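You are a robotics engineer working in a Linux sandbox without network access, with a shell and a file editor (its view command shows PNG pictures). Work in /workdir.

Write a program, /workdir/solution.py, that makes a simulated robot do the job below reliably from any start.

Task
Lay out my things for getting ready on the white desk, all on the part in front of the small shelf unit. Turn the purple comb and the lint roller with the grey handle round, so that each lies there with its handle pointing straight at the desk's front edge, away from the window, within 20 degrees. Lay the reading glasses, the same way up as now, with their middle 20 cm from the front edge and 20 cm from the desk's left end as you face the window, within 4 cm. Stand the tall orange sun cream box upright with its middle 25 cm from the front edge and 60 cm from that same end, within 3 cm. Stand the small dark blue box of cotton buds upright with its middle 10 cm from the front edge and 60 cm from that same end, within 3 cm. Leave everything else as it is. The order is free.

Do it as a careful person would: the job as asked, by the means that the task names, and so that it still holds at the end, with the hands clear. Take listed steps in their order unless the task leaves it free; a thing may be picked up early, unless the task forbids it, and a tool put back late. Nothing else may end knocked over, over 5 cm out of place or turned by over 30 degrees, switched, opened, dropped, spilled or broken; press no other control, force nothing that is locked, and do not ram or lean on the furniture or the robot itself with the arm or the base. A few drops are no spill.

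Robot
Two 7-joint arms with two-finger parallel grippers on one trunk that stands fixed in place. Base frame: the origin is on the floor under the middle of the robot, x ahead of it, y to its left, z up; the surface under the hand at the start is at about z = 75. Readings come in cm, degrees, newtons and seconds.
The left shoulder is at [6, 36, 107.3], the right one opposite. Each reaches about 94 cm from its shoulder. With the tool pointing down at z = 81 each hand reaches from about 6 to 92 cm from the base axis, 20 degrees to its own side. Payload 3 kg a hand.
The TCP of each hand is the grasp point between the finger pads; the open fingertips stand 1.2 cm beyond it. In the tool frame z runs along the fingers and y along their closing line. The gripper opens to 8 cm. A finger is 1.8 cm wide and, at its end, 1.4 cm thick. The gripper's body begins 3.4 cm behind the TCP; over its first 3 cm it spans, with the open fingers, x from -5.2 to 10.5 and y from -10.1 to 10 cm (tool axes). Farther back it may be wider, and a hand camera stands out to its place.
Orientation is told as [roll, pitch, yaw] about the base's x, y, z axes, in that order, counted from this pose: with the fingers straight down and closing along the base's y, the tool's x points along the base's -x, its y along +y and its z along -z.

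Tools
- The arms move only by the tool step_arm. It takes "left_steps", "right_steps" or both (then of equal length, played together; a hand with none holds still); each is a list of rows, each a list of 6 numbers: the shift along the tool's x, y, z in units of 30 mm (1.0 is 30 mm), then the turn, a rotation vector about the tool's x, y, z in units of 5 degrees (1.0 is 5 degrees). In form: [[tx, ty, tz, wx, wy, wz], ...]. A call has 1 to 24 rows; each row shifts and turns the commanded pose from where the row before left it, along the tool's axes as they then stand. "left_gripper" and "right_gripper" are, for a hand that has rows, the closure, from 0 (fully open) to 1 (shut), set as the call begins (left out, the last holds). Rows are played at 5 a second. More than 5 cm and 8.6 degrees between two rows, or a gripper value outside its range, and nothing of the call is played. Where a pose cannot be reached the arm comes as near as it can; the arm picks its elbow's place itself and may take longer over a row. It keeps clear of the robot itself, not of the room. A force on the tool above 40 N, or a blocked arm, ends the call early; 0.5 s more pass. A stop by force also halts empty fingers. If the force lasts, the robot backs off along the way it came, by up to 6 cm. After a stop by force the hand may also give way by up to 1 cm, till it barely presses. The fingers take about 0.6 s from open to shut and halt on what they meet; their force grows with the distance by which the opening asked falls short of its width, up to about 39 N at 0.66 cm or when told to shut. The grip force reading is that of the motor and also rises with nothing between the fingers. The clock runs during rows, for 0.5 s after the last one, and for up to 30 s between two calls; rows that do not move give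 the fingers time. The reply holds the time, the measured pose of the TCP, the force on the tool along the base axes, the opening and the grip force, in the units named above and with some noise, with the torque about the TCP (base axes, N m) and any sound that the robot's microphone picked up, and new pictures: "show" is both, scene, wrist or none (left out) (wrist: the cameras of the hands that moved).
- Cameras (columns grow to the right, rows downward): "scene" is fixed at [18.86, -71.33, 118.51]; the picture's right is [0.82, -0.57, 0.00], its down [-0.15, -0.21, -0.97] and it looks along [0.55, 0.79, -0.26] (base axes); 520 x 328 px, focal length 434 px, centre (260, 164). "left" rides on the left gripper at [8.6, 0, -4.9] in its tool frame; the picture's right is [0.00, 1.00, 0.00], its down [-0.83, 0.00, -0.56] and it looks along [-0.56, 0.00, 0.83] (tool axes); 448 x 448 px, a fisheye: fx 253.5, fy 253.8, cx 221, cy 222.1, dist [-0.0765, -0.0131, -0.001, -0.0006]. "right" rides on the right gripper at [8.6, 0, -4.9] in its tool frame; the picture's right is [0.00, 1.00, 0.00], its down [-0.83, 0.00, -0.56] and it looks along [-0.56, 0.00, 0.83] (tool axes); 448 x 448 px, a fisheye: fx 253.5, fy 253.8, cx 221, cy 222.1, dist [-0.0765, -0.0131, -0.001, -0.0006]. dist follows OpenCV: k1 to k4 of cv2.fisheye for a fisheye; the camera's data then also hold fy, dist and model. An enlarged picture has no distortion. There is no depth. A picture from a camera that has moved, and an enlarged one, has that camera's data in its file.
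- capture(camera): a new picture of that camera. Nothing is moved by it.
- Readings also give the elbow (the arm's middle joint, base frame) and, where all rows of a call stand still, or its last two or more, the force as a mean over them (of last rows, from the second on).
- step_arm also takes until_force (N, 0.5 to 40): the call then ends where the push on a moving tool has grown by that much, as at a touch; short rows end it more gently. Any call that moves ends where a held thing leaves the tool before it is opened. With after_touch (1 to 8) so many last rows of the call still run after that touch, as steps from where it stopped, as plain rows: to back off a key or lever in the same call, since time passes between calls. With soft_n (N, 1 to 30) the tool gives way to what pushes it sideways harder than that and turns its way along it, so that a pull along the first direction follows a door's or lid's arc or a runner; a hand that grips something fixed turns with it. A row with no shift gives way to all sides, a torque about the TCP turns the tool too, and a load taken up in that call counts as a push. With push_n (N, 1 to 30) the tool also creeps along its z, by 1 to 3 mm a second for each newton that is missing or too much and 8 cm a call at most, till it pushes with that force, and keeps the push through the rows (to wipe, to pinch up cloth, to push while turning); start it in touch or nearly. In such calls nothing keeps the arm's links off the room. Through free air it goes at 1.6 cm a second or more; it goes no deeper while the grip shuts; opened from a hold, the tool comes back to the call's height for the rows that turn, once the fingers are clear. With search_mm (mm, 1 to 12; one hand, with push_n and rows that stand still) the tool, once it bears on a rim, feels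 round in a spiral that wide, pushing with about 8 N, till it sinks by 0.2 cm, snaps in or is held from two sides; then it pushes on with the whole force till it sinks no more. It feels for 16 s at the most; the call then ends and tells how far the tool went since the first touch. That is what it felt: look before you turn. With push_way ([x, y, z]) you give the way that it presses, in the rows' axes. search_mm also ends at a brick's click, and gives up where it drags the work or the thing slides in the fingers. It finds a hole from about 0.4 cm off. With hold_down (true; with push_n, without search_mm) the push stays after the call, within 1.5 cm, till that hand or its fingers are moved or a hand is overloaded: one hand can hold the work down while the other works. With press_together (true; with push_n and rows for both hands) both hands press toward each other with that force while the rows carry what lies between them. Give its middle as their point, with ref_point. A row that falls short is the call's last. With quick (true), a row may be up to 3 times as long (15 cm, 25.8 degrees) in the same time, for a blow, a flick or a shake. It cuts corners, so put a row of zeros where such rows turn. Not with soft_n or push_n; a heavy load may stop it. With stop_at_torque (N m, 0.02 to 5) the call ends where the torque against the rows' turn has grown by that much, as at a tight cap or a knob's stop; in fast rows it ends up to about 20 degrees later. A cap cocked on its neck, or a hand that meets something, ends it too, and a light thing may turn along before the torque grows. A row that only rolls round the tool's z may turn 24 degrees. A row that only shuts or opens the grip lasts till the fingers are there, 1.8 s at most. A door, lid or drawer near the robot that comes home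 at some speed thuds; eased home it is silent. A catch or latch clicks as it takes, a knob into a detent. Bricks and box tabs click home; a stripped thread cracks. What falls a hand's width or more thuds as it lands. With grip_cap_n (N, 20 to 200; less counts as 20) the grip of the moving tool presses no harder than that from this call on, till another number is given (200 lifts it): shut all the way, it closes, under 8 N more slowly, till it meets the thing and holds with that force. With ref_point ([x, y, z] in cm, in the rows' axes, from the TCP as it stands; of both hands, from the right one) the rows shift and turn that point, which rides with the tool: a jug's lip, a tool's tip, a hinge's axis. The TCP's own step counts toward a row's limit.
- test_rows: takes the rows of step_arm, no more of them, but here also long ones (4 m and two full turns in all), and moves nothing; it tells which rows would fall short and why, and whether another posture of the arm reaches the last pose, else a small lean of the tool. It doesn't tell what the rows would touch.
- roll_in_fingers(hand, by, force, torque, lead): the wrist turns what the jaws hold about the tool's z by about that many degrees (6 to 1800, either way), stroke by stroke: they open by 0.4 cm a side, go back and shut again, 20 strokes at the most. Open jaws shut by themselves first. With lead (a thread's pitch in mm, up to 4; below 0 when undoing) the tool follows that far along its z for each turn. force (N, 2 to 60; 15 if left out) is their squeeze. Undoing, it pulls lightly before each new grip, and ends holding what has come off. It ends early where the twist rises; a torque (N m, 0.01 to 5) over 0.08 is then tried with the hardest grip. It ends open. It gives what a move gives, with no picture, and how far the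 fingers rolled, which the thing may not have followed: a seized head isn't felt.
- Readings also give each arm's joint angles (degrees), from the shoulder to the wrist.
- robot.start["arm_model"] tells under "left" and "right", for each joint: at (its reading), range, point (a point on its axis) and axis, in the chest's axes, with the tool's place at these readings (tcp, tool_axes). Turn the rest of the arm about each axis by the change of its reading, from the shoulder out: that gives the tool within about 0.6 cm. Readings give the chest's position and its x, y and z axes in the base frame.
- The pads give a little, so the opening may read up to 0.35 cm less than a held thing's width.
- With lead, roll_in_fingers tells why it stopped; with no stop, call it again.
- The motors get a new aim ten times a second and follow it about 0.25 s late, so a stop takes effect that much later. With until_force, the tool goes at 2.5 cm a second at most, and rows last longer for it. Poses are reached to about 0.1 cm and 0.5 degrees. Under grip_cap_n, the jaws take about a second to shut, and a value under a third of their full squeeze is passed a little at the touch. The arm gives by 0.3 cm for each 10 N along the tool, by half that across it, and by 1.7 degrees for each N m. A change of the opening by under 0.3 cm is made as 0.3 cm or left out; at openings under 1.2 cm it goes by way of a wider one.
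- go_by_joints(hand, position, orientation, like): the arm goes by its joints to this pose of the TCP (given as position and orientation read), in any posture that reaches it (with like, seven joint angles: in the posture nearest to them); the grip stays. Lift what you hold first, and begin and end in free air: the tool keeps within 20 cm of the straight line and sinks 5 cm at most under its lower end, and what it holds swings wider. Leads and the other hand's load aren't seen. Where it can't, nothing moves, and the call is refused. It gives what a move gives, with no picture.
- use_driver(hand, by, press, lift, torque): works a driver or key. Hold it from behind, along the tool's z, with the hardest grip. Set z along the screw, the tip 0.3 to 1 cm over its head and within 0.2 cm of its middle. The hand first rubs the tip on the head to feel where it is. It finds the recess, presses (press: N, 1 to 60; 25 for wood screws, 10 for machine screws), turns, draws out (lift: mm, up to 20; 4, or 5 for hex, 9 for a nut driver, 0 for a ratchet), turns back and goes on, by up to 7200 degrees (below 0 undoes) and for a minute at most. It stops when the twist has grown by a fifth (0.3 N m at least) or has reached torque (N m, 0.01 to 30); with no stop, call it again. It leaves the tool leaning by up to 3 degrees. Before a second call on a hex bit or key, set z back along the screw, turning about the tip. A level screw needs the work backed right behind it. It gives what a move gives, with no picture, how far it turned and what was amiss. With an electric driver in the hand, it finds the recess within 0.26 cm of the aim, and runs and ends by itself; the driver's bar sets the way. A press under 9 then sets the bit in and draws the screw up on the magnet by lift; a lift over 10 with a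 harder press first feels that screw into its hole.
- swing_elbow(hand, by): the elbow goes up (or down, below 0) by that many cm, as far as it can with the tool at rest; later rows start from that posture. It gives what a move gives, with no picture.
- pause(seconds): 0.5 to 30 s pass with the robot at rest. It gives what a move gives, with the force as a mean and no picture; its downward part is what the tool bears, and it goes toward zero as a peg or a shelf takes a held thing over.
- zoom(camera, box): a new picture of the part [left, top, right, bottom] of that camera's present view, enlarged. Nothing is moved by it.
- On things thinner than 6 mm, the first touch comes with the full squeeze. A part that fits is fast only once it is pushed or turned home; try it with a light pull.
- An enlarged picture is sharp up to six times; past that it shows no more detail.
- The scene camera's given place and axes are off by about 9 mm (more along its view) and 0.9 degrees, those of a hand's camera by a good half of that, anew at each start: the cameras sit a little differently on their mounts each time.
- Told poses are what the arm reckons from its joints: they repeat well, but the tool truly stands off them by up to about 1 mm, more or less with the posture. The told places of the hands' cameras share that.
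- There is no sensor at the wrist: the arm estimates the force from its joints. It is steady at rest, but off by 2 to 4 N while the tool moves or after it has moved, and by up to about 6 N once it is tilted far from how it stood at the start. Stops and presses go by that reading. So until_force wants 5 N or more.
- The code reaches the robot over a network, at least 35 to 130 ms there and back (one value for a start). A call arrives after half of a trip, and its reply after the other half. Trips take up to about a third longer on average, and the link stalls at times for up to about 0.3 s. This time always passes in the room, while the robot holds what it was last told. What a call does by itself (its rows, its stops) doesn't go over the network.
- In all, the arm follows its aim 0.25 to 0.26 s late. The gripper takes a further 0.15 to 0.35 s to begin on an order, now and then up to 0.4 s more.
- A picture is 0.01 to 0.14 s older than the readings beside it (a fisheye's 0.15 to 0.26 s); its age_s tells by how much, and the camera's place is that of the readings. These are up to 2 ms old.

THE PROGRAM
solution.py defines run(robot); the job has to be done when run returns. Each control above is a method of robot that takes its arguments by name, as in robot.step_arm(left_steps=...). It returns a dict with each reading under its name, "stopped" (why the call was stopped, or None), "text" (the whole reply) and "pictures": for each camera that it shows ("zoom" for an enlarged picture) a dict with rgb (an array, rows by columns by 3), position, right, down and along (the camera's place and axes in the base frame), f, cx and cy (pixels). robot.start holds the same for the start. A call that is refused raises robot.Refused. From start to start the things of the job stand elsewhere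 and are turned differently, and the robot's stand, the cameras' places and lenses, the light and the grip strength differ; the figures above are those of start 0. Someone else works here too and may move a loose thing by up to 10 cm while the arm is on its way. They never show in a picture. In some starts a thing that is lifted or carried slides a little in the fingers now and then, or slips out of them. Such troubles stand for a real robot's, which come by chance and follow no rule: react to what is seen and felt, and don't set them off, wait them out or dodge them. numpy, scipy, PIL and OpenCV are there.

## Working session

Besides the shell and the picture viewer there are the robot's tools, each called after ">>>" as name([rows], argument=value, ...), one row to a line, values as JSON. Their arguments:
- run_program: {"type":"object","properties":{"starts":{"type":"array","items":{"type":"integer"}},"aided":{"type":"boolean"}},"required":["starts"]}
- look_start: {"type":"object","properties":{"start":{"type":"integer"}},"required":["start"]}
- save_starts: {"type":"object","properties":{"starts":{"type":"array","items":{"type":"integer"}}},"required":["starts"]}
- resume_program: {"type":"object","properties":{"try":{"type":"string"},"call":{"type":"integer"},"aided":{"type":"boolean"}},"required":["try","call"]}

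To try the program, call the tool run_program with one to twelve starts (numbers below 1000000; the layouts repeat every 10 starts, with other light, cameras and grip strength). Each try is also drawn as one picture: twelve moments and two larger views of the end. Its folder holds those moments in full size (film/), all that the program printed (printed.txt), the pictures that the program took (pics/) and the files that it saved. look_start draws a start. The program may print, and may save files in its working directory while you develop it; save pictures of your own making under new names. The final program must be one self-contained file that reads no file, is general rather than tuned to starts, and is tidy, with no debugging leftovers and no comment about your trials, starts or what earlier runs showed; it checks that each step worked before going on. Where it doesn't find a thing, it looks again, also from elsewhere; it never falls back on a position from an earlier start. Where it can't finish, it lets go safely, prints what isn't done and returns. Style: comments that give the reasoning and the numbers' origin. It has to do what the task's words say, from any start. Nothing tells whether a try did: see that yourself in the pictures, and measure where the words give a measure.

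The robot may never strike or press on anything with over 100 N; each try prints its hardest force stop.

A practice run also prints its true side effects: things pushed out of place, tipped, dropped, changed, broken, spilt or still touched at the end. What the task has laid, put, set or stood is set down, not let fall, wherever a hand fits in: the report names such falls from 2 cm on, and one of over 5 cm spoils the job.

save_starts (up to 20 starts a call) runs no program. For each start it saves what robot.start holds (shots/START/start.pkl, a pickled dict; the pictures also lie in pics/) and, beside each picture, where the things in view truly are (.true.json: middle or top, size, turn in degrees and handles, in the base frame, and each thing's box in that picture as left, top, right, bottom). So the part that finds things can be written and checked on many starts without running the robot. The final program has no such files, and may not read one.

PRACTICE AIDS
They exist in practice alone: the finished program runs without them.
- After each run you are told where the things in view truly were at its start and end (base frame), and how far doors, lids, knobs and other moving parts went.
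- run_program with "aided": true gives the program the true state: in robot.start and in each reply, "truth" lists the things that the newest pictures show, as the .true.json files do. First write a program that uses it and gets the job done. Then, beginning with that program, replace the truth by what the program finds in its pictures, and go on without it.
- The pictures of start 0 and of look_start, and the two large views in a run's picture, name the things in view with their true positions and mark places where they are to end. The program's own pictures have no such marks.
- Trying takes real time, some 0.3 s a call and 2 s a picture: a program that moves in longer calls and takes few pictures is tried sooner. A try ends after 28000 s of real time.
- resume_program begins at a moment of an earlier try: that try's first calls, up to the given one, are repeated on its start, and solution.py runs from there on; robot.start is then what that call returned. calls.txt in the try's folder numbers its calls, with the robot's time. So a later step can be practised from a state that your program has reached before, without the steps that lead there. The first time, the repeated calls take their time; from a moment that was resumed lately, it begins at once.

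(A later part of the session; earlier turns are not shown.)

```bash
cd /workdir; cat src/60_things.py
```

```text
# ----------------------------------------------------------------------------
# The five things: how to find them, how to take them and where they belong.  A
# thing's frame sits in its middle, x along its length or width, z up as it
# should stand.
# ----------------------------------------------------------------------------

SAME = np.eye(3)
OVER = turn(X, 180)
# How far a first guess may be off along and about the base's axes: for a thing on a level top, and for any other.
ON_A_TOP, ANY_WAY = (0.8, 0.8, 0, 0, 0, 4), (1, 1, 1, 8, 8, 6)


@dataclass
class Grasp:
    held: np.ndarray       # the tool in the thing's frame, once the pads have squared the thing
    width: float           # of the thing between the pads
    opening: float         # of the fingers on the way in
    standoff: np.ndarray   # from the grasp back to where the hand takes a close look (base frame)
    cost: float = 0.0
    skew: float = 0.0      # the hand comes in turned by this much about the thing's z
    rise: float = 0.0      # straight up before the thing is free to move sideways
    in_tray: bool = False  # a tight fit worked out by hand, finer than the shelf's rough blocks

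    def tool(self, at):
        """Where the fingers shut on a thing that lies at this pose."""
        return at @ pose(self.held[:3, 3], turn(Z, self.skew) @ self.held[:3, :3])


def tip_depth(tilt):
    """How far the lowest corner of the fingertips lies under the TCP."""
    return FINGERTIP * np.cos(np.radians(tilt)) + FINGER_WIDTH / 2 * abs(np.sin(np.radians(tilt)))


class Thing:
    force = 20              # the gentlest grip there is
    spot, tolerance = None, 0.0   # (u, v) that the task names
    colour = None
    restings = (SAME,)      # the ways it can lie on a level top
    symmetries = (SAME,)    # turns that leave its outline as it is
    shelf = None            # (u span, v span, z) of the top that it stands on at first
    looks = (1.0,)          # parts of the standoff from which it is looked at on the way in
    may_lean = False        # whether its outline is clear enough to tell that it has fallen aslant on something
    least, sure = 0.6, 0.88  # ratings: below the first it is not seen, above the second no other fit can be better

    def __init__(self, name, size, desk):
        self.name, self.size, self.desk = name, np.array(size, float), desk
        self.hull = corners(self.size)  # the points that it can rest on
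        self.pose = None      # where it is, or None if that has to be looked for
        self.last = None      # where it was last seen or held
        self.view = None      # that showed it there
        self.done = False
        self.fallen = False   # it has left the fingers without being set down
        self.way_up_known = True
        self.failed_grasps = []

    # Shape

    def blocks(self, at=None):
        at = self.pose if at is None else at
        return [] if at is None else [(at, self.size)]

    def balls(self):
        """The thing as balls in its own frame, for keeping it clear while it is carried."""
        steps = [np.linspace(-side / 2, side / 2, 2 + int(side / 3)) for side in self.size]
        return balls_at(grid(*steps), 0.0)

    def on_desk(self):
        return place(self.pose, self.hull)[:, 2].min() < DESK_Z + 1.5

    def upright(self):
        return self.pose[2, 2] > 0.9

    def displacement(self, poses, start):
        """For each of the poses, how far its corners are on average from where they were at `start`."""
        tips = np.column_stack([corners(self.size), np.ones(8)])
        return np.linalg.norm((poses - start) @ tips.T, axis=1).mean(1)

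    def leans(self):
        """Whether it rests on something other than the desk or its place on the shelf."""
        feet = np.sort(place(self.pose, self.hull)[:, 2])[:4]
        return self.may_lean and not any(np.allclose(feet, top, atol=0.01) for top in (DESK_Z, self.shelf[2]))

    def resting(self, u, v, axes, top=DESK_Z):
        return pose(self.desk.at(u, v, top - (self.hull @ axes[2]).min()), axes)

    # Finding

    def likely(self, view, places):
        """Which places are worth trying: those next to some of its colour."""
        near = places[:, None] + grid((-1, 0, 1), (-1, 0, 1), (0,))
        return view.sample(view.cue(self.colour), near).max(1) > 0.06

    def seeds(self, view):
        """Stacks of poses to try: each way of lying, all over the desk and its place on the shelf."""
        tops = [((-1, SHELF_FRONT + 3), (0, DESK_WIDTH + 8), DESK_Z, 1.3, self.restings)]
        if self.shelf:
            tops.append((*self.shelf, 0.8, self.restings if self.fallen else (SAME,)))
        for us, vs, top, step, restings in tops:
            for axes in restings:
                height = self.resting(0, 0, axes, top)[2, 3]
                places = self.desk.at(*grid(np.arange(*us, step), np.arange(*vs, step), (height,)).T)
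                places = places[view.sees(places) & self.likely(view, places)]
                if len(places):
                    yield spread_over(places, axes, np.arange(0, 180 if len(self.symmetries) > 1 else 360, 10))

    def rate(self, views):
        return lambda poses, gap: rating([self.evidence(view, poses, gap) for view in views], doubt=0.3)

    def find(self, views):
        """Its pose as the views show it, or None: first where it is thought to be, then anywhere."""
        rate = self.rate(views)

        def rate_near(poses, gap):  # where a view leaves a direction open, the earlier find stands
            return rate(poses, gap) - 0.05 * self.displacement(poses, self.pose) ** 2

        fits = [(0.0, None)]
        if self.pose is not None:
            found = refine(rate_near, self.pose, ANY_WAY if self.leans() else ON_A_TOP, (0.6, 0.3, 0.15))[1]
            fits.append((rate(found[None], 0.15)[0] + 0.08, found))  # most of the time nobody has moved it
        if fits[-1][0] < self.sure or self.fallen:
            for seeds in self.seeds(views[-1]):
                rough = [refine(rate, seed, ON_A_TOP, (0.5, 0.3), rounds=1)
                         for seed in best_seeds(rate, seeds, COARSE, 20, 1.5, 15)]
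                rough.sort(key=lambda fit: -fit[0])
                for _, seed in rough[:3]:
                    fits.append(refine(rate, seed, ON_A_TOP, (0.5, 0.3, 0.15)))
                    if self.fallen and self.may_lean:  # more freedom always fits a little better, hence the 0.05
                        rated, found = refine(rate, seed, ANY_WAY, (0.6, 0.4, 0.25, 0.15))
                        fits.append((rated - 0.05, found))
        rated, found = max(fits, key=lambda fit: fit[0])
        return found if rated >= self.least else None

    def seen_at(self, found):
        """Take note of a find.  Of like-looking poses it is the one that its corners reach soonest."""
        if found is not None:
            if self.last is not None:
                alike = np.array([found @ pose(axes=axes) for axes in self.symmetries])
                found = alike[np.argmin(self.displacement(alike, self.last))]
                # From under a hand's width nothing lands the other way up without being seen to have toppled.
                if abs(found[2, 2] - self.last[2, 2]) > 0.5 or self.last[2, 3] - found[2, 3] > 10:
                    self.lose_track()
            self.last = found
        self.pose = found

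    def on_desk_before(self):
        return self.last[2, 3] < DESK_Z + 9

    def lose_track(self):
        """It has tumbled, so which way up it lies has to be seen anew."""
        self.fallen, self.way_up_known = True, False

    def read(self, view):
        """Take note of which way up it lies; an outline seen from aslant tells that by itself."""
        self.way_up_known = True

    # Where it belongs

    def miss(self):
        return np.linalg.norm(self.desk.measures(self.pose[:3, 3])[:2] - self.spot)

    def laid_out(self, others):
        # A third of the task's tolerance is left for errors in finding the desk's edges.
        return self.on_desk() and self.upright() and self.miss() < self.tolerance * 2 / 3

    def elbow_room(self):
        """Balls that comb and roller have to keep out of until this thing is laid out."""
        return balls_at(self.desk.at(*self.spot), self.size[0] / 2 + (2.0 if self.size[0] > 10 else 3.5))

    def goals(self, others):
        """(cost, pose) at the named spot; the heading is free, square to the desk preferred."""
        square = self.desk.azimuth + 90 * np.round(wrap(heading(self.pose[:3, 0]) - self.desk.azimuth) / 90)
        return [(abs(swing) / (20 if self.upright() else 90), self.resting(*self.spot, turn(Z, square + swing)))
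                for swing in (0, 20, -20, 45, -45, 65, -65, 90, -90, 180, 135, -135)]

    def attitudes(self):
        """How it is to rest at a stopover: on the side that it lies on now."""
        ways = [axes @ like for axes in self.restings for like in self.symmetries]
        return [max(ways, key=lambda axes: axes[2] @ self.pose[2, :3])]

    def stopovers(self):
        """(cost, pose) in the open, from where a new grasp may reach a goal."""
        places = ((13, 46), (13, 54), (13, 38), (8.5, 59), (13, 28), (13, 18))
        return [(rank, self.resting(u, v, turn(Z, self.desk.azimuth + swing) @ axes))
                for rank, (u, v) in enumerate(places) for swing in range(0, 360, 45) for axes in self.attitudes()]

    def presses(self):
        """Shut fingertips just over its top, in the middle or near a rim, from above or from the front."""
        spots = []
        for at, size in self.blocks():
            inside = (np.abs(at[2, :3]) < 0.7) * np.floor(np.divide(size, 2) - 1.1).clip(0)
            top = place(at, corners(size))[:, 2].max()
            spots += [(*spot[:2], top) for spot in place(at, np.unique(grid(*[(-1, 0, 1)] * 3) * inside, axis=0))]
        options = []
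        for spot, tilt, swing, flipped in itertools.product(spots, (0, 20, 38), (0, 35, -35, 70, -70), (0, 1)):
            axes = tool_axes(self.desk.azimuth + swing, tilt, flipped)
            tool = pose(spot + (0.6 + tip_depth(tilt)) * Z - FINGERTIP * axes[:, 2] * (1, 1, 0), axes)
            cost = np.linalg.norm((spot - self.pose[:3, 3])[:2]) + tilt / 12 + abs(swing) / 35
            options.append(Grasp(inverse(self.pose) @ tool, 0.0, 0.0, 3 * Z - 8 * axes[:, 2], cost))
        return options


class HandledThing(Thing):
    """Lies on the desk with its handle along +x and is to point that at the front edge."""

    lanes = ()  # v of its places, the best first; they leave the three named spots free
    middle_u = 16.0  # of the free strip of desk
    looks = (1.0, 0.65)

    def lose_track(self):
        """Either way up will do."""

    def laid_out(self, others):
        outline = self.desk.measures(place(self.pose, corners(self.size)))
        inside = (outline[:, :2] > 2.5).all() and (outline[:, :2] < (SHELF_FRONT - 1, DESK_WIDTH - 3)).all()
        aim = abs(wrap(heading(self.pose[:3, 0]) - self.desk.azimuth - 180))
        return inside and aim < 12 and self.leaves_room(self.pose, others, -1.5)

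    def leaves_room(self, at, others, margin):
        """Whether the hand still gets at the things that are yet to be laid out, and at their spots."""
        wanted = [thing.elbow_room() for thing in others if not thing.done]
        return all(clearance(balls, self.blocks(at)) > margin for balls in wanted if balls is not None)

    def face(self):
        return SAME if self.upright() else OVER

    def goals(self, others):
        axes = turn(Z, self.desk.azimuth + 180) @ self.face()
        places = [(3.0 * rank + nearer, self.resting(self.middle_u - nearer, v, axes))
                  for rank, v in enumerate(self.lanes) for nearer in (0, 2.5)]  # for an arm at the end of its reach
        return [(cost, at) for cost, at in places if self.leaves_room(at, others, 0.8)]

    def grasps_at(self, points, height, width, opening):
        """From above across the handle; leaning along the handle only where reach calls for it.

        `height` is that of the fingertips' lowest corner over the thing's middle.
        """
        options, face = [], self.face()
        for (rank, point), tilt, flipped in itertools.product(enumerate(points), (0, 12, -12, 22, -22), (0, 1)):
            held = pose((*point, 0) + face @ Z * (height + tip_depth(tilt)), face @ tool_axes(0, tilt, flipped))
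            options.append(Grasp(held, width, opening, 13.5 * Z, 2 * rank + abs(tilt) / 2))
        return options


class Comb(HandledThing):
    colour, restings = "purple", (SAME, OVER)
    lanes = (31.0, 29.5, 33.0, 51.5, 69.0, 72.0, 8.0, 37.0, 41.0, 46.0)
    evidence = staticmethod(comb_evidence)

    def __init__(self, desk):
        super().__init__("purple comb", (14.0, 2.4, 0.4), desk)

    def grasps(self):
        # 4 mm thin: the fingertips have to be down on the desk.
        return self.grasps_at([(2.2, 0.55), (4.5, 0.55)], 0.1 - self.size[2] / 2, 1.2, 4.0)

    def elbow_room(self):
        return None if self.pose is None else place_balls(self.grasps()[0].tool(self.pose), hand_balls(4.0))


class Roller(HandledThing):
    force = 200  # held behind its weight, it needs the full grip
    # At the right end it is not under the way of the boxes, and the side table keeps it from rolling off.
    lanes, middle_u = (71.5, 71.0, 46.0, 48.5, 43.0, 40.0, 37.0, 34.0, 6.5), 17.3
    least, sure = 0.52, 0.78
    evidence = staticmethod(roller_evidence)

    def __init__(self, desk):
        super().__init__("lint roller", (2 * ROLLER_TIP, 2 * ROLL_RADIUS, 2 * ROLL_RADIUS), desk)

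    def blocks(self, at=None):
        at = self.pose if at is None else at
        if at is None:
            return []
        return [(at @ pose((np.mean(ROLL_ENDS), 0, 0)), (np.ptp(ROLL_ENDS), *self.size[1:])),
                (at @ pose(((ROLL_ENDS[1] + ROLLER_TIP) / 2, 0, 0)), (ROLLER_TIP - ROLL_ENDS[1], 2.8, 2.8))]

    def likely(self, view, places):
        return True

    def grasps(self):
        # By the handle, close to the roll, with its axis in the groove that runs across the pads.
        options = self.grasps_at([(1.6, 0), (4.0, 0)], -0.7, 2.3, 5.5)
        return [grasp for grasp in options if clearance(place_balls(grasp.tool(self.pose), HAND), self.blocks()) > 0.3]

    def elbow_room(self):
        return None if self.pose is None else place_balls(self.grasps()[0].tool(self.pose), hand_balls(5.5))


class Glasses(Thing):
    spot, tolerance = (20.0, 20.0), 4.0
    restings = (SAME, turn(X, 92), turn(X, -100), turn(X, -145))  # on its rims, lenses, temples or brow
    shelf = ((SHELF_FRONT - 1, 41), (23, 37), 102.45)  # the compact on the chest of drawers
    least, sure = 0.4, 0.55
    evidence = staticmethod(glasses_evidence)

    def __init__(self, desk):
        super().__init__("reading glasses", (13.0, 2.3, 2.9), desk)
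        self.hull = np.vstack([GLASSES_WIRES[0] + 0.13 * way for way in (Y, -Y, Z, -Z)])

    def likely(self, view, places):
        """Next to something dark; the bridge is 1 cm off the middle."""
        across = np.arange(-1.5, 1.6, 0.3)
        near = places[:, None] + np.vstack([grid(across, (-1, 0, 1), (0,)), grid((-1, 0, 1), across, (0,))])
        shade = view.sample(view.cue("lightness"), near)
        return np.median(shade, 1) - shade.min(1) > 0.3

    def grasps(self):
        """From above.  Upright they are taken at the bridge, else by one lens, to be handed over."""
        if self.upright():
            return self.top_grasps(0.0, (0, 180), (0, 12, -12))
        options = []
        lying = turn(Z, -heading(self.pose[:3, 0])) @ self.pose[:3, :3]
        for end, tilt, flipped in itertools.product((1, -1), (0, 10, 20), (0, 1)):
            axes = tool_axes(90 + 90 * end, tilt, flipped)  # leaning toward that end, out of the other hand's way
            point = lying @ (3.4 * end, -0.7, 0) + 0.4 * Z  # across that lens's rim
            point[2] = max(point[2], DESK_Z + 0.1 + tip_depth(tilt) - self.pose[2, 3])
            width = np.ptp(self.hull[np.abs(self.hull[:, 0] - 3.4 * end) < 0.9] @ lying[1])
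            held = pose(lying.T @ point, lying.T @ axes)
            options.append(Grasp(held, width, 5.5, 11 * Z, abs(tilt - 10) / 4))
        return options

    def top_grasps(self, along, ways, skews):
        """Pinching the front against the folded temples, `along` from the bridge.

        Tilting along the frame gives reach; beyond 33 degrees the hand's body meets the frame.
        """
        options = []
        for tilt, way, skew, flipped in itertools.product((0, 12, 20, 26, 32), ways, skews, (0, 1)):
            held = pose((along, 0, self.size[2] / 2 - 1.0), tool_axes(way, tilt, flipped))
            back = np.sin(np.radians(tilt)) * -11 * turn(Z, way) @ X + (9.5 - tilt / 9) * Z
            if tilt or not (way == ways[0] and skew):
                options.append(Grasp(held, 2.0, 5.0, self.pose[:3, :3] @ back, tilt / 5 + abs(skew) / 2, skew))
        return options

    def takeovers(self):
        """Grasps for a second hand: at one lens, leaning away from the hand at the other."""
        options = self.top_grasps(-1.8, (0,), (0,)) + self.top_grasps(1.8, (180,), (0,))
        return sorted((grasp for grasp in options if abs(grasp.held[0, 2]) > 0.3), key=lambda grasp: grasp.cost)

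    def attitudes(self):
        return [SAME]


class Box(Thing):
    force, tolerance = 30, 3.0
    restings = (SAME, turn(X, 90), turn(Y, 90))
    symmetries = (SAME, OVER, turn(Y, 180), turn(Z, 180))
    shelf = ((SHELF_FRONT + 2, 45), (36, 55), 90.4)  # the floor of the tray
    TRAY_RIM = 95.0
    clear_height = TRAY_RIM + 1.9  # for its foot, to come out of the tray
    may_lean = True
    least, sure = 0.65, 0.85
    lettering = ()  # (half its width, z) of lines of print on the front, -y, whose mirror places are blank

    def __init__(self, name, size, spot, desk):
        super().__init__(name, size, desk)
        self.spot, self.edges = spot, box_edges(self.size)
        us, vs, floor = self.shelf  # it starts upright, its print toward the front
        self.last = self.resting(np.mean(us), np.mean(vs), turn(Z, desk.azimuth - 90), floor)

    def seeds(self, view):
        """Fallen, it may also be perched on what else is in the tray, or lean over the rim."""
        yield from super().seeds(view)
        places = self.desk.at(*grid(np.arange(29, 42, 1.3), np.arange(37, 54, 1.3), np.arange(95, 103, 1.5)).T)
        places = places[view.sees(places) & self.likely(view, places)]
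        if self.fallen and len(places):
            swings = self.desk.azimuth - 90 + np.array([-20, 0, 20])
            yield np.vstack([spread_over(places, turn(X, lean), swings) for lean in range(-30, 91, 15)])

    def evidence(self, view, poses, gap):
        in_tray = poses[:, 2, 3:] > self.shelf[2]
        return box_evidence(view, poses, gap, self.edges, self.colour, self.TRAY_RIM * in_tray)

    def in_hand(self, view, held):
        """The pads leave it three ways to move: along the tool's x and z, and about its y."""
        def rate(tools, gap):
            return rating([box_evidence(view, tools @ inverse(held), gap, self.edges, self.colour, 0)])

        rated, tool = refine(rate, view.tool, (0.7, 0.05, 0.7, 0, 4, 0), (0.6, 0.3, 0.15), view.tool[:3, :3])
        # The fit itself may be off by 0.7 cm and 6 degrees; only what goes beyond that is a sure slide.
        slide = farness(tool, view.tool, 0.7, 6)
        if rated < self.sure or slide < 1:
            return held
        return held @ inverse(part_way(view.tool, tool, 1 - 1 / slide)) @ view.tool

    def read(self, view):
        """Tell top from foot by the print, if the view shows the front."""
        def ink(at):
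            lines = [place(at, grid(np.arange(-half, half, 0.1), (-self.size[1] / 2,), (z - 0.2, z, z + 0.2)))
                     for half, z in self.lettering]
            points = np.vstack(lines).reshape(-1, 3, 3)
            if not view.sees(points).all():
                return np.nan
            return np.median(np.abs(np.diff(view.sample(view.cue("lightness"), points[::2]), axis=0)), 0).max()

        for axes in self.symmetries:
            at = self.pose @ pose(axes=axes)
            if unit(view.origin - at[:3, 3]) @ -at[:3, 1] > 0.35:
                if ink(at) > max(0.015, 2 * ink(at @ pose(axes=turn(Y, 180)))):
                    self.pose, self.last, self.way_up_known = at, at, True
                    return

    def laid_out(self, others):
        return self.way_up_known and super().laid_out(others)

    def goals(self, others):
        if self.pose[2, 2] < -0.9:  # on its head: no one grasp turns it by half a turn
            return []
        if self.upright() and not self.way_up_known:  # turn it to bring the other faces into view
            return [(0, self.resting(*self.spot, turn(Z, swing) @ self.pose[:3, :3])) for swing in (70, -70, 110, -110)]
        return super().goals(others)

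    def attitudes(self):
        return [turn(X, 90), turn(X, -90)] if self.pose[2, 2] < -0.9 else super().attitudes()

    def rise(self):
        return 0.0 if self.on_desk() else self.clear_height - place(self.pose, self.hull)[:, 2].min()

    def grasps(self):
        """Across any level side, at either end or in the middle, from above or aslant."""
        if self.upright() and not self.on_desk():
            return self.tray_grasps()
        options = []
        slants = [(tilt, 0) for tilt in (0, 25, 38, 45, 52, 65, 90, 115, 128, 135, 142, 155, 180)] + [(90, 1), (90, -1)]
        for way, (tilt, end), flipped in itertools.product((0, 90, 180, 270), slants, (0, 1)):
            axes = tool_axes(way, tilt, flipped)
            fingers = self.pose[:3, :3] @ axes
            if abs(fingers[2, 1]) > 0.3 or fingers[2, 2] > -0.5 or (tilt % 180 == 0 and way >= 180):
                continue
            # 2.6 cm in from the nearest corner keeps the hand's body, 3.4 cm behind the TCP, off the box.
            # The fingertips stop 2 mm short of the far faces, since it may rest on either.
            inward, half = np.sign(axes[:, 2].round(3)), self.size / 2
            tips = FINGERTIP * np.abs(axes[:, 2]) + FINGER_WIDTH / 2 * np.abs(axes[:, 0])
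            point = inward * np.minimum(np.maximum(2.6 * np.abs(axes[:, 2]), 1.1) - half, half - 0.2 - tips)
            point[2] += end * (half[2] - 1.2)
            held, width = pose(point, axes), np.abs(axes[:, 1]) @ self.size
            if clearance(place_balls(held, HAND), [(pose(), self.size)]) > 0.4:
                options.append(Grasp(held, width, min(FULL_OPENING, width + 2.6), 7 * Z - 6 * fingers[:, 2],
                                     width / 4 + abs(point[2]) / 4, rise=self.rise()))
        return options


class TallBox(Box):
    colour = "orange"
    lettering = ((1.0, 5.3), (1.3, 0.75))  # "SUN" and "SPF 30"
    clear_height = 99.2  # over the blue box, should that still be there
    looks = (1.0, 0.6)

    def __init__(self, desk):
        super().__init__("orange sun cream box", (4.2, 2.8, 14.2), (25.0, 60.0), desk)

    def tray_grasps(self):
        """By its narrow sides near the top, from the front and above, the camera on top."""
        options = []
        for cost, tilt in ((0, 50), (0.5, 55), (1.5, 60), (3, 65)):
            held = pose((0, -0.4, self.size[2] / 2 - 1.3), tool_axes(90, tilt, True))
            standoff = -8 * self.pose[:3, :3] @ held[:3, 2]
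            options.append(Grasp(held, self.size[0], 6.4, standoff, cost, rise=self.rise(), in_tray=True))
        return options


class WideBox(Box):
    colour = "blue"
    lettering = ((0.8, -1.9),)  # "100"
    looks = (1.0, 0.6)

    def __init__(self, desk):
        super().__init__("blue box of cotton buds", (7.2, 2.6, 7.8), (10.0, 60.0), desk)

    def tray_grasps(self):
        """By its narrow sides, level from the front: the chest beside it is taller than the box.

        The skew keeps the hand's body off the chest; it moves the fingertips to the left, hence the 0.09.
        """
        held = pose((0.09, -self.size[1] / 2 - 0.05, self.size[2] / 2 - 1.0), tool_axes(90, 86, True))
        standoff = -6 * self.pose[:3, 1]
        return [Grasp(held, self.size[0], FULL_OPENING, standoff, skew=6, rise=self.rise(), in_tray=True)]
```

```bash
cd /workdir; cat src/70_plan.py src/75_eyes.py
```

```text
# ----------------------------------------------------------------------------
# Choosing an arm, a grasp, a place and the postures in between.
# ----------------------------------------------------------------------------

HOVER = 3.0  # a thing is this far over the desk before it is lowered by touch


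@dataclass
class Plan:
    cost: float
    arm: Arm
    grasp: Grasp
    goal: np.ndarray    # the thing's pose at its place
    ready: np.ndarray   # posture at the grasp's standoff
    grip: np.ndarray    # posture at the grasp
    carry: list         # postures from the lifted thing to the hover over its place
    then: object = None  # the other hand's plan, if the thing is handed over at the hover

    @property
    def drags(self):
        return self.grasp.width == 0


def steps_through(marks):
    return [step for first, second in zip(marks, marks[1:])
            if max(apart(first, second)) > 0.01 for step in between(first, second, 4, 15)]


def lift_way(thing, grasp):
    """Tool poses that free the thing: straight up, and away from the shelf toward the front."""
    way = [shifted(grasp.tool(thing.pose), max(grasp.rise, HOVER) * Z)]
    beyond = thing.desk.measures(place(thing.pose, corners(thing.size)))[:, 0].max() - (SHELF_FRONT - 4)
    if beyond > 1:
        way.append(shifted(way[0], -beyond * thing.desk.inward))
    return way


def carry_ways(start, lowered):
    """(cost, tool poses) from a lifted grasp to the hover over its place: low ways first."""
    hover = shifted(lowered, HOVER * Z)
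    swing = Rotation.from_matrix(hover[:3, :3] @ start[:3, :3].T).as_rotvec(degrees=True)
    for (rank, height), other_way in itertools.product(enumerate((0, 4, 9, 15, 21)), (0, 1)):
        end = shifted(hover, height * Z)
        begin = shifted(start, max(0.0, end[2, 3] - start[2, 3]) * Z)
        marks = [start, begin, end, hover]
        if other_way:  # the wrist may have room only for the longer turn
            if np.linalg.norm(swing) < 100:
                continue
            halfway = turn(swing, 0.5) @ turn(unit(swing), 180) @ start[:3, :3]
            marks.insert(2, pose((begin[:3, 3] + end[:3, 3]) / 2, halfway))
        yield 1.5 * rank + other_way, steps_through(marks) or [hover]


def retreat_from(tool):
    """Back along the fingers until they are off the thing, then up."""
    back = shifted(tool, -5 * tool[:3, 2])
    return [back, shifted(back, 6 * Z)]


def strain(mover, thing, arm, ways):
    """For each way, a cost for coming near joint limits; prohibitive if a posture is not safe."""
    spare = arm.spare(ways).min(1)
    gaps = mover.gaps(arm, ways[:, ::2].reshape(-1, 7), thing, hand=False, other_arm=False)
    safe = (spare > 4) & (gaps.reshape(len(ways), -1).min(1) > 1.0)
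    return np.where(safe, np.maximum(0, 18 - spare) ** 2 / 25, np.inf)


def plan_transfer(mover, thing, grasps, goals, arms):
    """The cheapest way to bring a thing to one of the goals, all of it checked for reach and room."""
    obstacles, neighbours = mover.obstacles(thing), mover.neighbours(thing)

    def room(tools, balls, blocks=obstacles):
        return clearance(place_balls(np.array(tools), balls), blocks).min()

    def lets_go_freely(goal, grasp):
        leaving = [goal @ grasp.held] + retreat_from(goal @ grasp.held)
        return room(leaving, hand_balls(grasp.opening)) > 0.05 and room(leaving, HAND) > 0.7

    goals = sorted((goal for goal in goals if room([goal[1]], thing.balls(), neighbours) > 1.0), key=lambda goal: goal[0])
    best = None
    limit = np.inf
    for grasp in sorted(grasps, key=lambda grasp: grasp.cost):
        if grasp.cost + 3 >= limit:  # 3: about the least that travel and posture add
            break
        tool = grasp.tool(thing.pose)
        way_in = between(tool, shifted(tool, grasp.standoff), 4, 15)
        lifts = lift_way(thing, grasp)
        if room([tool] + way_in + lifts, hand_balls(grasp.opening), neighbours if grasp.in_tray else obstacles) < 0.05:
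            continue
        free_goals = [(cost, goal) for cost, goal in goals if lets_go_freely(goal, grasp)]
        loaded = np.vstack([hand_balls(grasp.width), place_balls(inverse(grasp.held), thing.balls())])
        need = np.clip(room(lifts[-1:], loaded) - 0.1, 0.3, 1.5)  # it may start close to a neighbour
        for arm in arms if free_goals else ():
            joints = arm.postures(tool)
            if not len(joints):
                continue
            coming, comes = arm.follow(joints, way_in)
            rising, rises = arm.follow(joints, steps_through([tool] + lifts))
            pick = strain(mover, thing, arm, np.concatenate([joints[:, None], coming, rising], 1))
            pick += grasp.cost + np.linalg.norm(coming[:, -1] - arm.joints, axis=1) * 0.7
            pick += 5 * sum(side == arm.side and farness(held, grasp.held, 1, 5) < 1
                            for side, held in thing.failed_grasps)
            keep = [i for i in np.argsort(pick) if comes[i] and rises[i] and pick[i] < limit][:6]
            for goal_cost, goal in free_goals if keep else ():
                lowered = goal @ grasp.held
                ways = (way for way in carry_ways(lifts[-1], lowered) if room(way[1], loaded) >= need)
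                for way_cost, way in itertools.islice(ways, 2 * arm.within_reach(lowered)):
                    if pick[keep[0]] + goal_cost + way_cost >= limit:
                        break
                    carrying, carries = arm.follow(rising[keep, -1], way, relax=3)
                    ending, ends = arm.follow(carrying[:, -1], [lowered] + retreat_from(lowered))
                    cost = strain(mover, thing, arm, np.concatenate([carrying, ending], 1))
                    cost += pick[keep] + goal_cost + way_cost
                    cost[~(carries & ends)] = np.inf
                    i = int(np.argmin(cost))
                    if cost[i] < limit:
                        limit = cost[i]
                        best = Plan(limit, arm, grasp, goal, coming[keep[i], -1], joints[keep[i]], list(carrying[i]))
    return best


def meetings(mover, thing, giver, held, taker, taken):
    """Poses of the thing in the air that suit two hands, the best first: low, over the desk, near both."""
    rng = np.random.default_rng(4)
    places = mover.desk.at(*grid((14, 6, -4), (22, 39, 54, 68), DESK_Z + np.array([10, 15, 21])).T)
    poses = np.tile(np.eye(4), (4000, 1, 1))
    poses[:, :3, 3] = rng.choice(places, len(poses))
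    poses[:, :3, :3] = Rotation.from_quat(rng.normal(size=(len(poses), 4))).as_matrix()
    u, _, z = mover.desk.measures(poses[:, :3, 3]).T
    cost = (z - DESK_Z) / 25 + np.maximum(0, 10 - u) / 15
    for arm, tools in ((giver, poses @ held), (taker, poses @ taken)):
        outward = tools[:, :3, 3] - arm.shoulder
        cost += np.maximum(0, np.linalg.norm(outward, axis=1) - 70) / 20
        cost -= (tools[:, :3, 2] * unit(unit(outward) - 0.4 * Z)).sum(1)
        cost[clearance(place_balls(tools, HAND), mover.obstacles(thing)) < 4] = np.inf
    order = np.argsort(cost)
    return poses[order[np.isfinite(cost[order])][:12]]


def plan_handover(mover, thing, goals):
    """A plan for one hand to lift the thing and for the other to take it over by a new grasp."""
    trial = copy.copy(thing)
    stage = copy.copy(mover)
    stage.things = [other for other in mover.things if other is not thing]
    for taken, taker in itertools.product(thing.takeovers(), mover.arms):
        giver = mover.other(taker)
        grasps = [grasp for grasp in sorted(thing.grasps(), key=lambda grasp: grasp.cost)
                  if grasp.held[0, 3] * taken.held[0, 3] < 0 and workable(mover, thing, giver, thing.pose, grasp)]
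        reached = [goal for goal in goals if grasps and workable(mover, thing, taker, goal[1], taken)]
        for grasp in grasps[:3] if reached else ():
            for meeting in meetings(mover, thing, giver, grasp.held, taker, taken.held):
                if not workable(mover, thing, taker, meeting, taken):
                    continue
                first = plan_transfer(mover, thing, [grasp], [(0, shifted(meeting, -HOVER * Z))], [giver])
                if first is None:
                    continue
                trial.pose = meeting
                taken.standoff = -9 * meeting[:3, :3] @ taken.held[:3, 2]
                first.then = plan_transfer(stage, trial, [taken], reached, [taker])
                if first.then and arms_apart(giver, first.carry[-1], taker, [first.then.ready, first.then.grip]):
                    return first
    return None


def workable(mover, thing, arm, at, grasp):
    """A quick test, before any planning: whether the arm can hold the thing so at that pose."""
    tool = grasp.tool(at)
    if clearance(place_balls(tool, hand_balls(grasp.opening)), mover.obstacles(thing)) < 0.05:
        return False
    return bool((arm.spare(arm.postures(tool, 16)) > 6).any())


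def arms_apart(arm, joints, partner, partner_joints):
    """Whether two arms keep clear of each other; their hands do so by the choice of grasps."""
    mine, theirs = arm.shape(joints), partner.shape(np.array(partner_joints))
    pairs = [(np.concatenate(mine[:2], 1), np.concatenate(theirs, 1)), (mine[2], np.concatenate(theirs[:2], 1))]
    return min(ball_gaps(first, second).min() for first, second in pairs) > 3


def plan_drag(mover, thing):
    """A plan to press on a thing that no grasp gets at, and to draw it over the desk into the open."""
    hindrances, obstacles = mover.neighbours(thing) + mover.desk.blocks(SHELF_UNIT), mover.obstacles(thing)
    balls = place_balls(thing.pose, thing.balls())
    hands = np.array([place_balls(grasp.tool(thing.pose), hand_balls(grasp.opening)) for grasp in thing.grasps()])
    if not len(hands):
        return None

    def openness(shift):
        """The share of its grasps that would have room."""
        return np.clip(clearance(hands + (*shift, 0), hindrances) / 2, 0, 1).mean()

    ways = []
    for swing, length in itertools.product(range(0, 360, 30), (6, 10, 14, 18)):
        shift = length * turn(Z, swing) @ mover.desk.inward
        gaps = clearance(balls + np.linspace(0, 1, 10)[:, None, None] * (*shift, 0), hindrances)
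        u, v, _ = mover.desk.measures(balls[:, :3] + shift).T
        gain = openness(shift) - openness(0 * shift)
        if min(u.min(), v.min(), DESK_WIDTH - v.max()) > 2 and gaps.min() > min(1, gaps[0] - 0.1) and gain > 0.1:
            ways.append((length / 40 - gain, shift))
    presses = sorted(thing.presses(), key=lambda press: press.cost)
    for (_, shift), press in itertools.product(sorted(ways, key=lambda way: way[0])[:6], presses):
        tool = press.tool(thing.pose)
        end = shifted(tool, shift)
        way = steps_through([shifted(tool, press.standoff), tool, end, shifted(end, press.standoff)])
        if clearance(place_balls(np.array(way) - pose((0, 0, 0.6), 0 * SAME), hand_balls(0)), obstacles).min() < 0.1:
            continue
        for arm in sorted(mover.arms, key=lambda arm: np.linalg.norm(arm.shoulder - tool[:3, 3])):
            joints = arm.postures(shifted(tool, press.standoff))
            if len(joints):
                passed, through = arm.follow(joints, way)
                cost = np.where(through, strain(mover, thing, arm, passed), np.inf)
                if cost.min() < np.inf:
                    return Plan(cost.min(), arm, press, shifted(thing.pose, shift), joints[np.argmin(cost)], None, [])
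    return None


def plan_move(mover, thing, goals):
    if not goals:
        return None
    if isinstance(thing, Glasses) and not thing.upright():
        # No grasp that a flat frame offers could stand it up: a finger would be underneath.
        return plan_handover(mover, thing, goals)
    return plan_transfer(mover, thing, thing.grasps(), goals, mover.arms)


def plan_for(mover, thing):
    """The next move for a thing: to its place, or to where a second move gets it there, or into the open."""
    others = [other for other in mover.things if other is not thing]
    plan = plan_move(mover, thing, thing.goals(others))
    if plan:
        return plan
    stopovers, trial, stage = thing.stopovers(), copy.copy(thing), copy.copy(mover)
    stage.things = others
    while plan := plan_move(mover, thing, stopovers):
        trial.pose = (plan.then or plan).goal
        tips_it = trial.pose[2, :3] @ thing.pose[2, :3] < 0.5  # which is a gain in any case
        if tips_it or plan_move(stage, trial, trial.goals(others)):
            return plan
        # What fails is mostly the wrist's turn, so the same heading is not tried at another place.
        stopovers = [(cost, at) for cost, at in stopovers if apart(at, trial.pose)[1] > 1]
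    plan = plan_drag(mover, thing) if thing.on_desk() else None
    if plan is None:
        raise NoWay("there is no way to take it and put it down")
    return plan


# ----------------------------------------------------------------------------
# Looking.  Only the hands' cameras are used: they get close, and their places
# can be corrected by the fingers that they see.
# ----------------------------------------------------------------------------

# Where to look from, as (u, v, z) of the camera and of its target.  Aimed toward
# the shelf, the camera has its fingers before the shelf and not before the desk.
DESK_LOOKOUTS = [((6, 39, 121), (24, 39, 75)), ((4, 34, 120), (14, 36, 75)), ((6, 22, 108), (24, 24, 75)),
                 ((6, 58, 108), (24, 58, 75)), ((-4, 40, 102), (32, 40, 78))]
SHELF_LOOKOUTS = [((19, 37, 119), (38, 37, 101)), ((14, 36, 117), (36, 36, 100)), ((18, 50, 118), (38, 38, 100))]
GOOD_CALIBRATION = 0.68  # the fingers' lines rate over this when they are truly found


class Eyes:
    def __init__(self, link, mover):
        self.link, self.mover = link, mover
        self.start_pictures = link.robot.start["pictures"]
        self.calibration = {arm.side: 0.0 for arm in mover.arms}
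        self.start_views = [self.calibrated(self.start_pictures[arm.side], arm) for arm in mover.arms]

    def calibrated(self, picture, arm):
        """The view of a whole picture; until the camera's place is well known it is measured anew in each."""
        if self.calibration[arm.side] < GOOD_CALIBRATION and arm.opening > 3 and not len(arm.load):
            known, arm.camera_shift = arm.camera_shift, None
            rated, shift = camera_shift(View(picture, arm))
            arm.camera_shift = shift if rated > self.calibration[arm.side] else known
            self.calibration[arm.side] = max(rated, self.calibration[arm.side])
        return View(picture, arm)

    def picture(self, arm, subject=None):
        """A picture from the hand at rest; enlarged on the subject's points if they are small in it."""
        self.link.call("pause", seconds=0.5)  # a picture may be 0.26 s old
        if subject is not None:
            whole = View(self.start_pictures[arm.side])
            whole.frame = arm.tool @ CAMERA_MOUNT
            pixels = whole.project(subject)
            half = max(np.ptp(pixels, axis=0).max() / 2, 40)  # 40: as far as enlarging stays sharp
            middle = (pixels.min(0) + pixels.max(0)) / 2
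            # A larger box would show no more detail, and the fisheye's rim enlarges badly.
            if half < 110 and np.abs(middle - whole.centre).max() + half < 195:
                box = [int(round(edge)) for edge in (*(middle - half), *(middle + half))]
                return View(self.link.call("zoom", camera=arm.side, box=box)["pictures"]["zoom"], arm)
        return self.calibrated(self.link.call("capture", camera=arm.side)["pictures"][arm.side], arm)

    def look_from(self, camera, target):
        """Bring a hand's camera to a place, looking at a target; gives that arm or None."""
        ahead = unit(unit(target - camera) * (1, 1, 0) + 0.2 * unit(target * (1, 1, 0)))
        rolls = [turn(Z, swing) @ ahead + 0.5 * Z for swing in (0, 40, -40)]
        arms = sorted(self.mover.arms, key=lambda arm: np.linalg.norm(arm.shoulder - camera))
        arm = self.mover.take_up([(arm, tool_looking(camera, target, way * roll))
                                  for way in (1, -1) for roll in rolls for arm in arms])
        if arm and self.mover.hides(self.mover.other(arm), camera, target):
            self.mover.park(self.mover.other(arm))
        return arm

    def lookouts(self, places):
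        """Takes a camera to each of these lookouts in turn, and yields its arm."""
        for camera, target in places:
            arm = self.look_from(self.mover.desk.at(*camera), self.mover.desk.at(*target))
            if arm:
                yield arm

    def find_desk(self):
        """Find the desk from where the hands start, looking round if need be; gives an overview of it."""
        views = list(self.start_views)
        for azimuth in (None, 0, 35, -35, 65):
            if azimuth is not None:
                arm = self.look_from(turn(Z, azimuth) @ (42, 0, 130), turn(Z, azimuth) @ (62, 0, DESK_Z))
                views += [self.picture(arm)] if arm else []
            desk, ratings = find_desk(views)
            if ratings[:3].mean() < 0.55:  # true outlines rate 0.7 and more
                continue
            self.mover.desk = desk
            for arm in itertools.islice(self.lookouts(DESK_LOOKOUTS), 1):
                views.append(self.picture(arm))
                desk, ratings = find_desk(views)
                # The overview has to bear it out, with a good part of each edge.
                if ratings[:3].min() > 0.25 and farness(desk.frame, self.mover.desk.frame, 5, 8) < 1:
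                    self.mover.desk = desk
                    return views[-1]
        raise Setback("the desk was not found")

    def spot(self, thing, arm, wide=None):
        """Whether a thing is found from where this hand is: close up where it is expected, else anywhere."""
        def close_up():
            view = self.picture(arm, place(thing.pose, corners(thing.size + 5)))
            return view, thing.find([view])

        view, found = close_up() if thing.pose is not None else (wide, None)
        if found is None:
            if view is None or view.lens is None:
                view = wide or self.picture(arm)
            found = thing.find([view])
            if found is not None and np.linalg.norm(view.origin - found[:3, 3]) > 22:
                thing.pose = found
                view, found = close_up()
        thing.seen_at(found)
        thing.view = view
        return found is not None

    def locate(self, thing):
        """Look for a thing from one lookout after the other."""
        places = DESK_LOOKOUTS
        if thing.shelf:
            fell_or_moved = thing.fallen or (thing.last is not None and thing.on_desk_before())
            before = 3 if fell_or_moved else 0
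            places = places[:before] + SHELF_LOOKOUTS + places[before:]
        if not any(self.spot(thing, arm) for arm in self.lookouts(places)):
            raise NoWay("it is nowhere to be seen")

    def examine(self, thing):
        """See which way up a thing has landed, from aslant before its two long sides."""
        views = [thing.view]
        sides = [thing.pose[:3, axis] for axis in (1, 2) if abs(thing.pose[2, axis]) < 0.5]
        sides = sorted((way * sides[0] for way in (1, -1)), key=lambda side: side @ thing.desk.inward)
        flat_box = isinstance(thing, Box) and abs(thing.pose[2, 1]) > 0.9  # only the upper face can be read
        for side in sides:
            for swing, slope in itertools.product((0, 30, -30, 52, -52), (70,) if flat_box else (32, 48)):
                sight = turn(Z, swing) @ side * np.cos(np.radians(slope)) + Z * np.sin(np.radians(slope))
                arm = self.look_from(thing.pose[:3, 3] + 27 * sight, thing.pose[:3, 3])
                if arm:
                    views.append(self.picture(arm, place(thing.pose, corners(thing.size + 4))))
                    found = thing.find(views)
                    thing.seen_at(thing.pose if found is None else found)
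                    thing.read(views[-1])
                    break
            if thing.way_up_known or (views[1:] and flat_box):
                return
```

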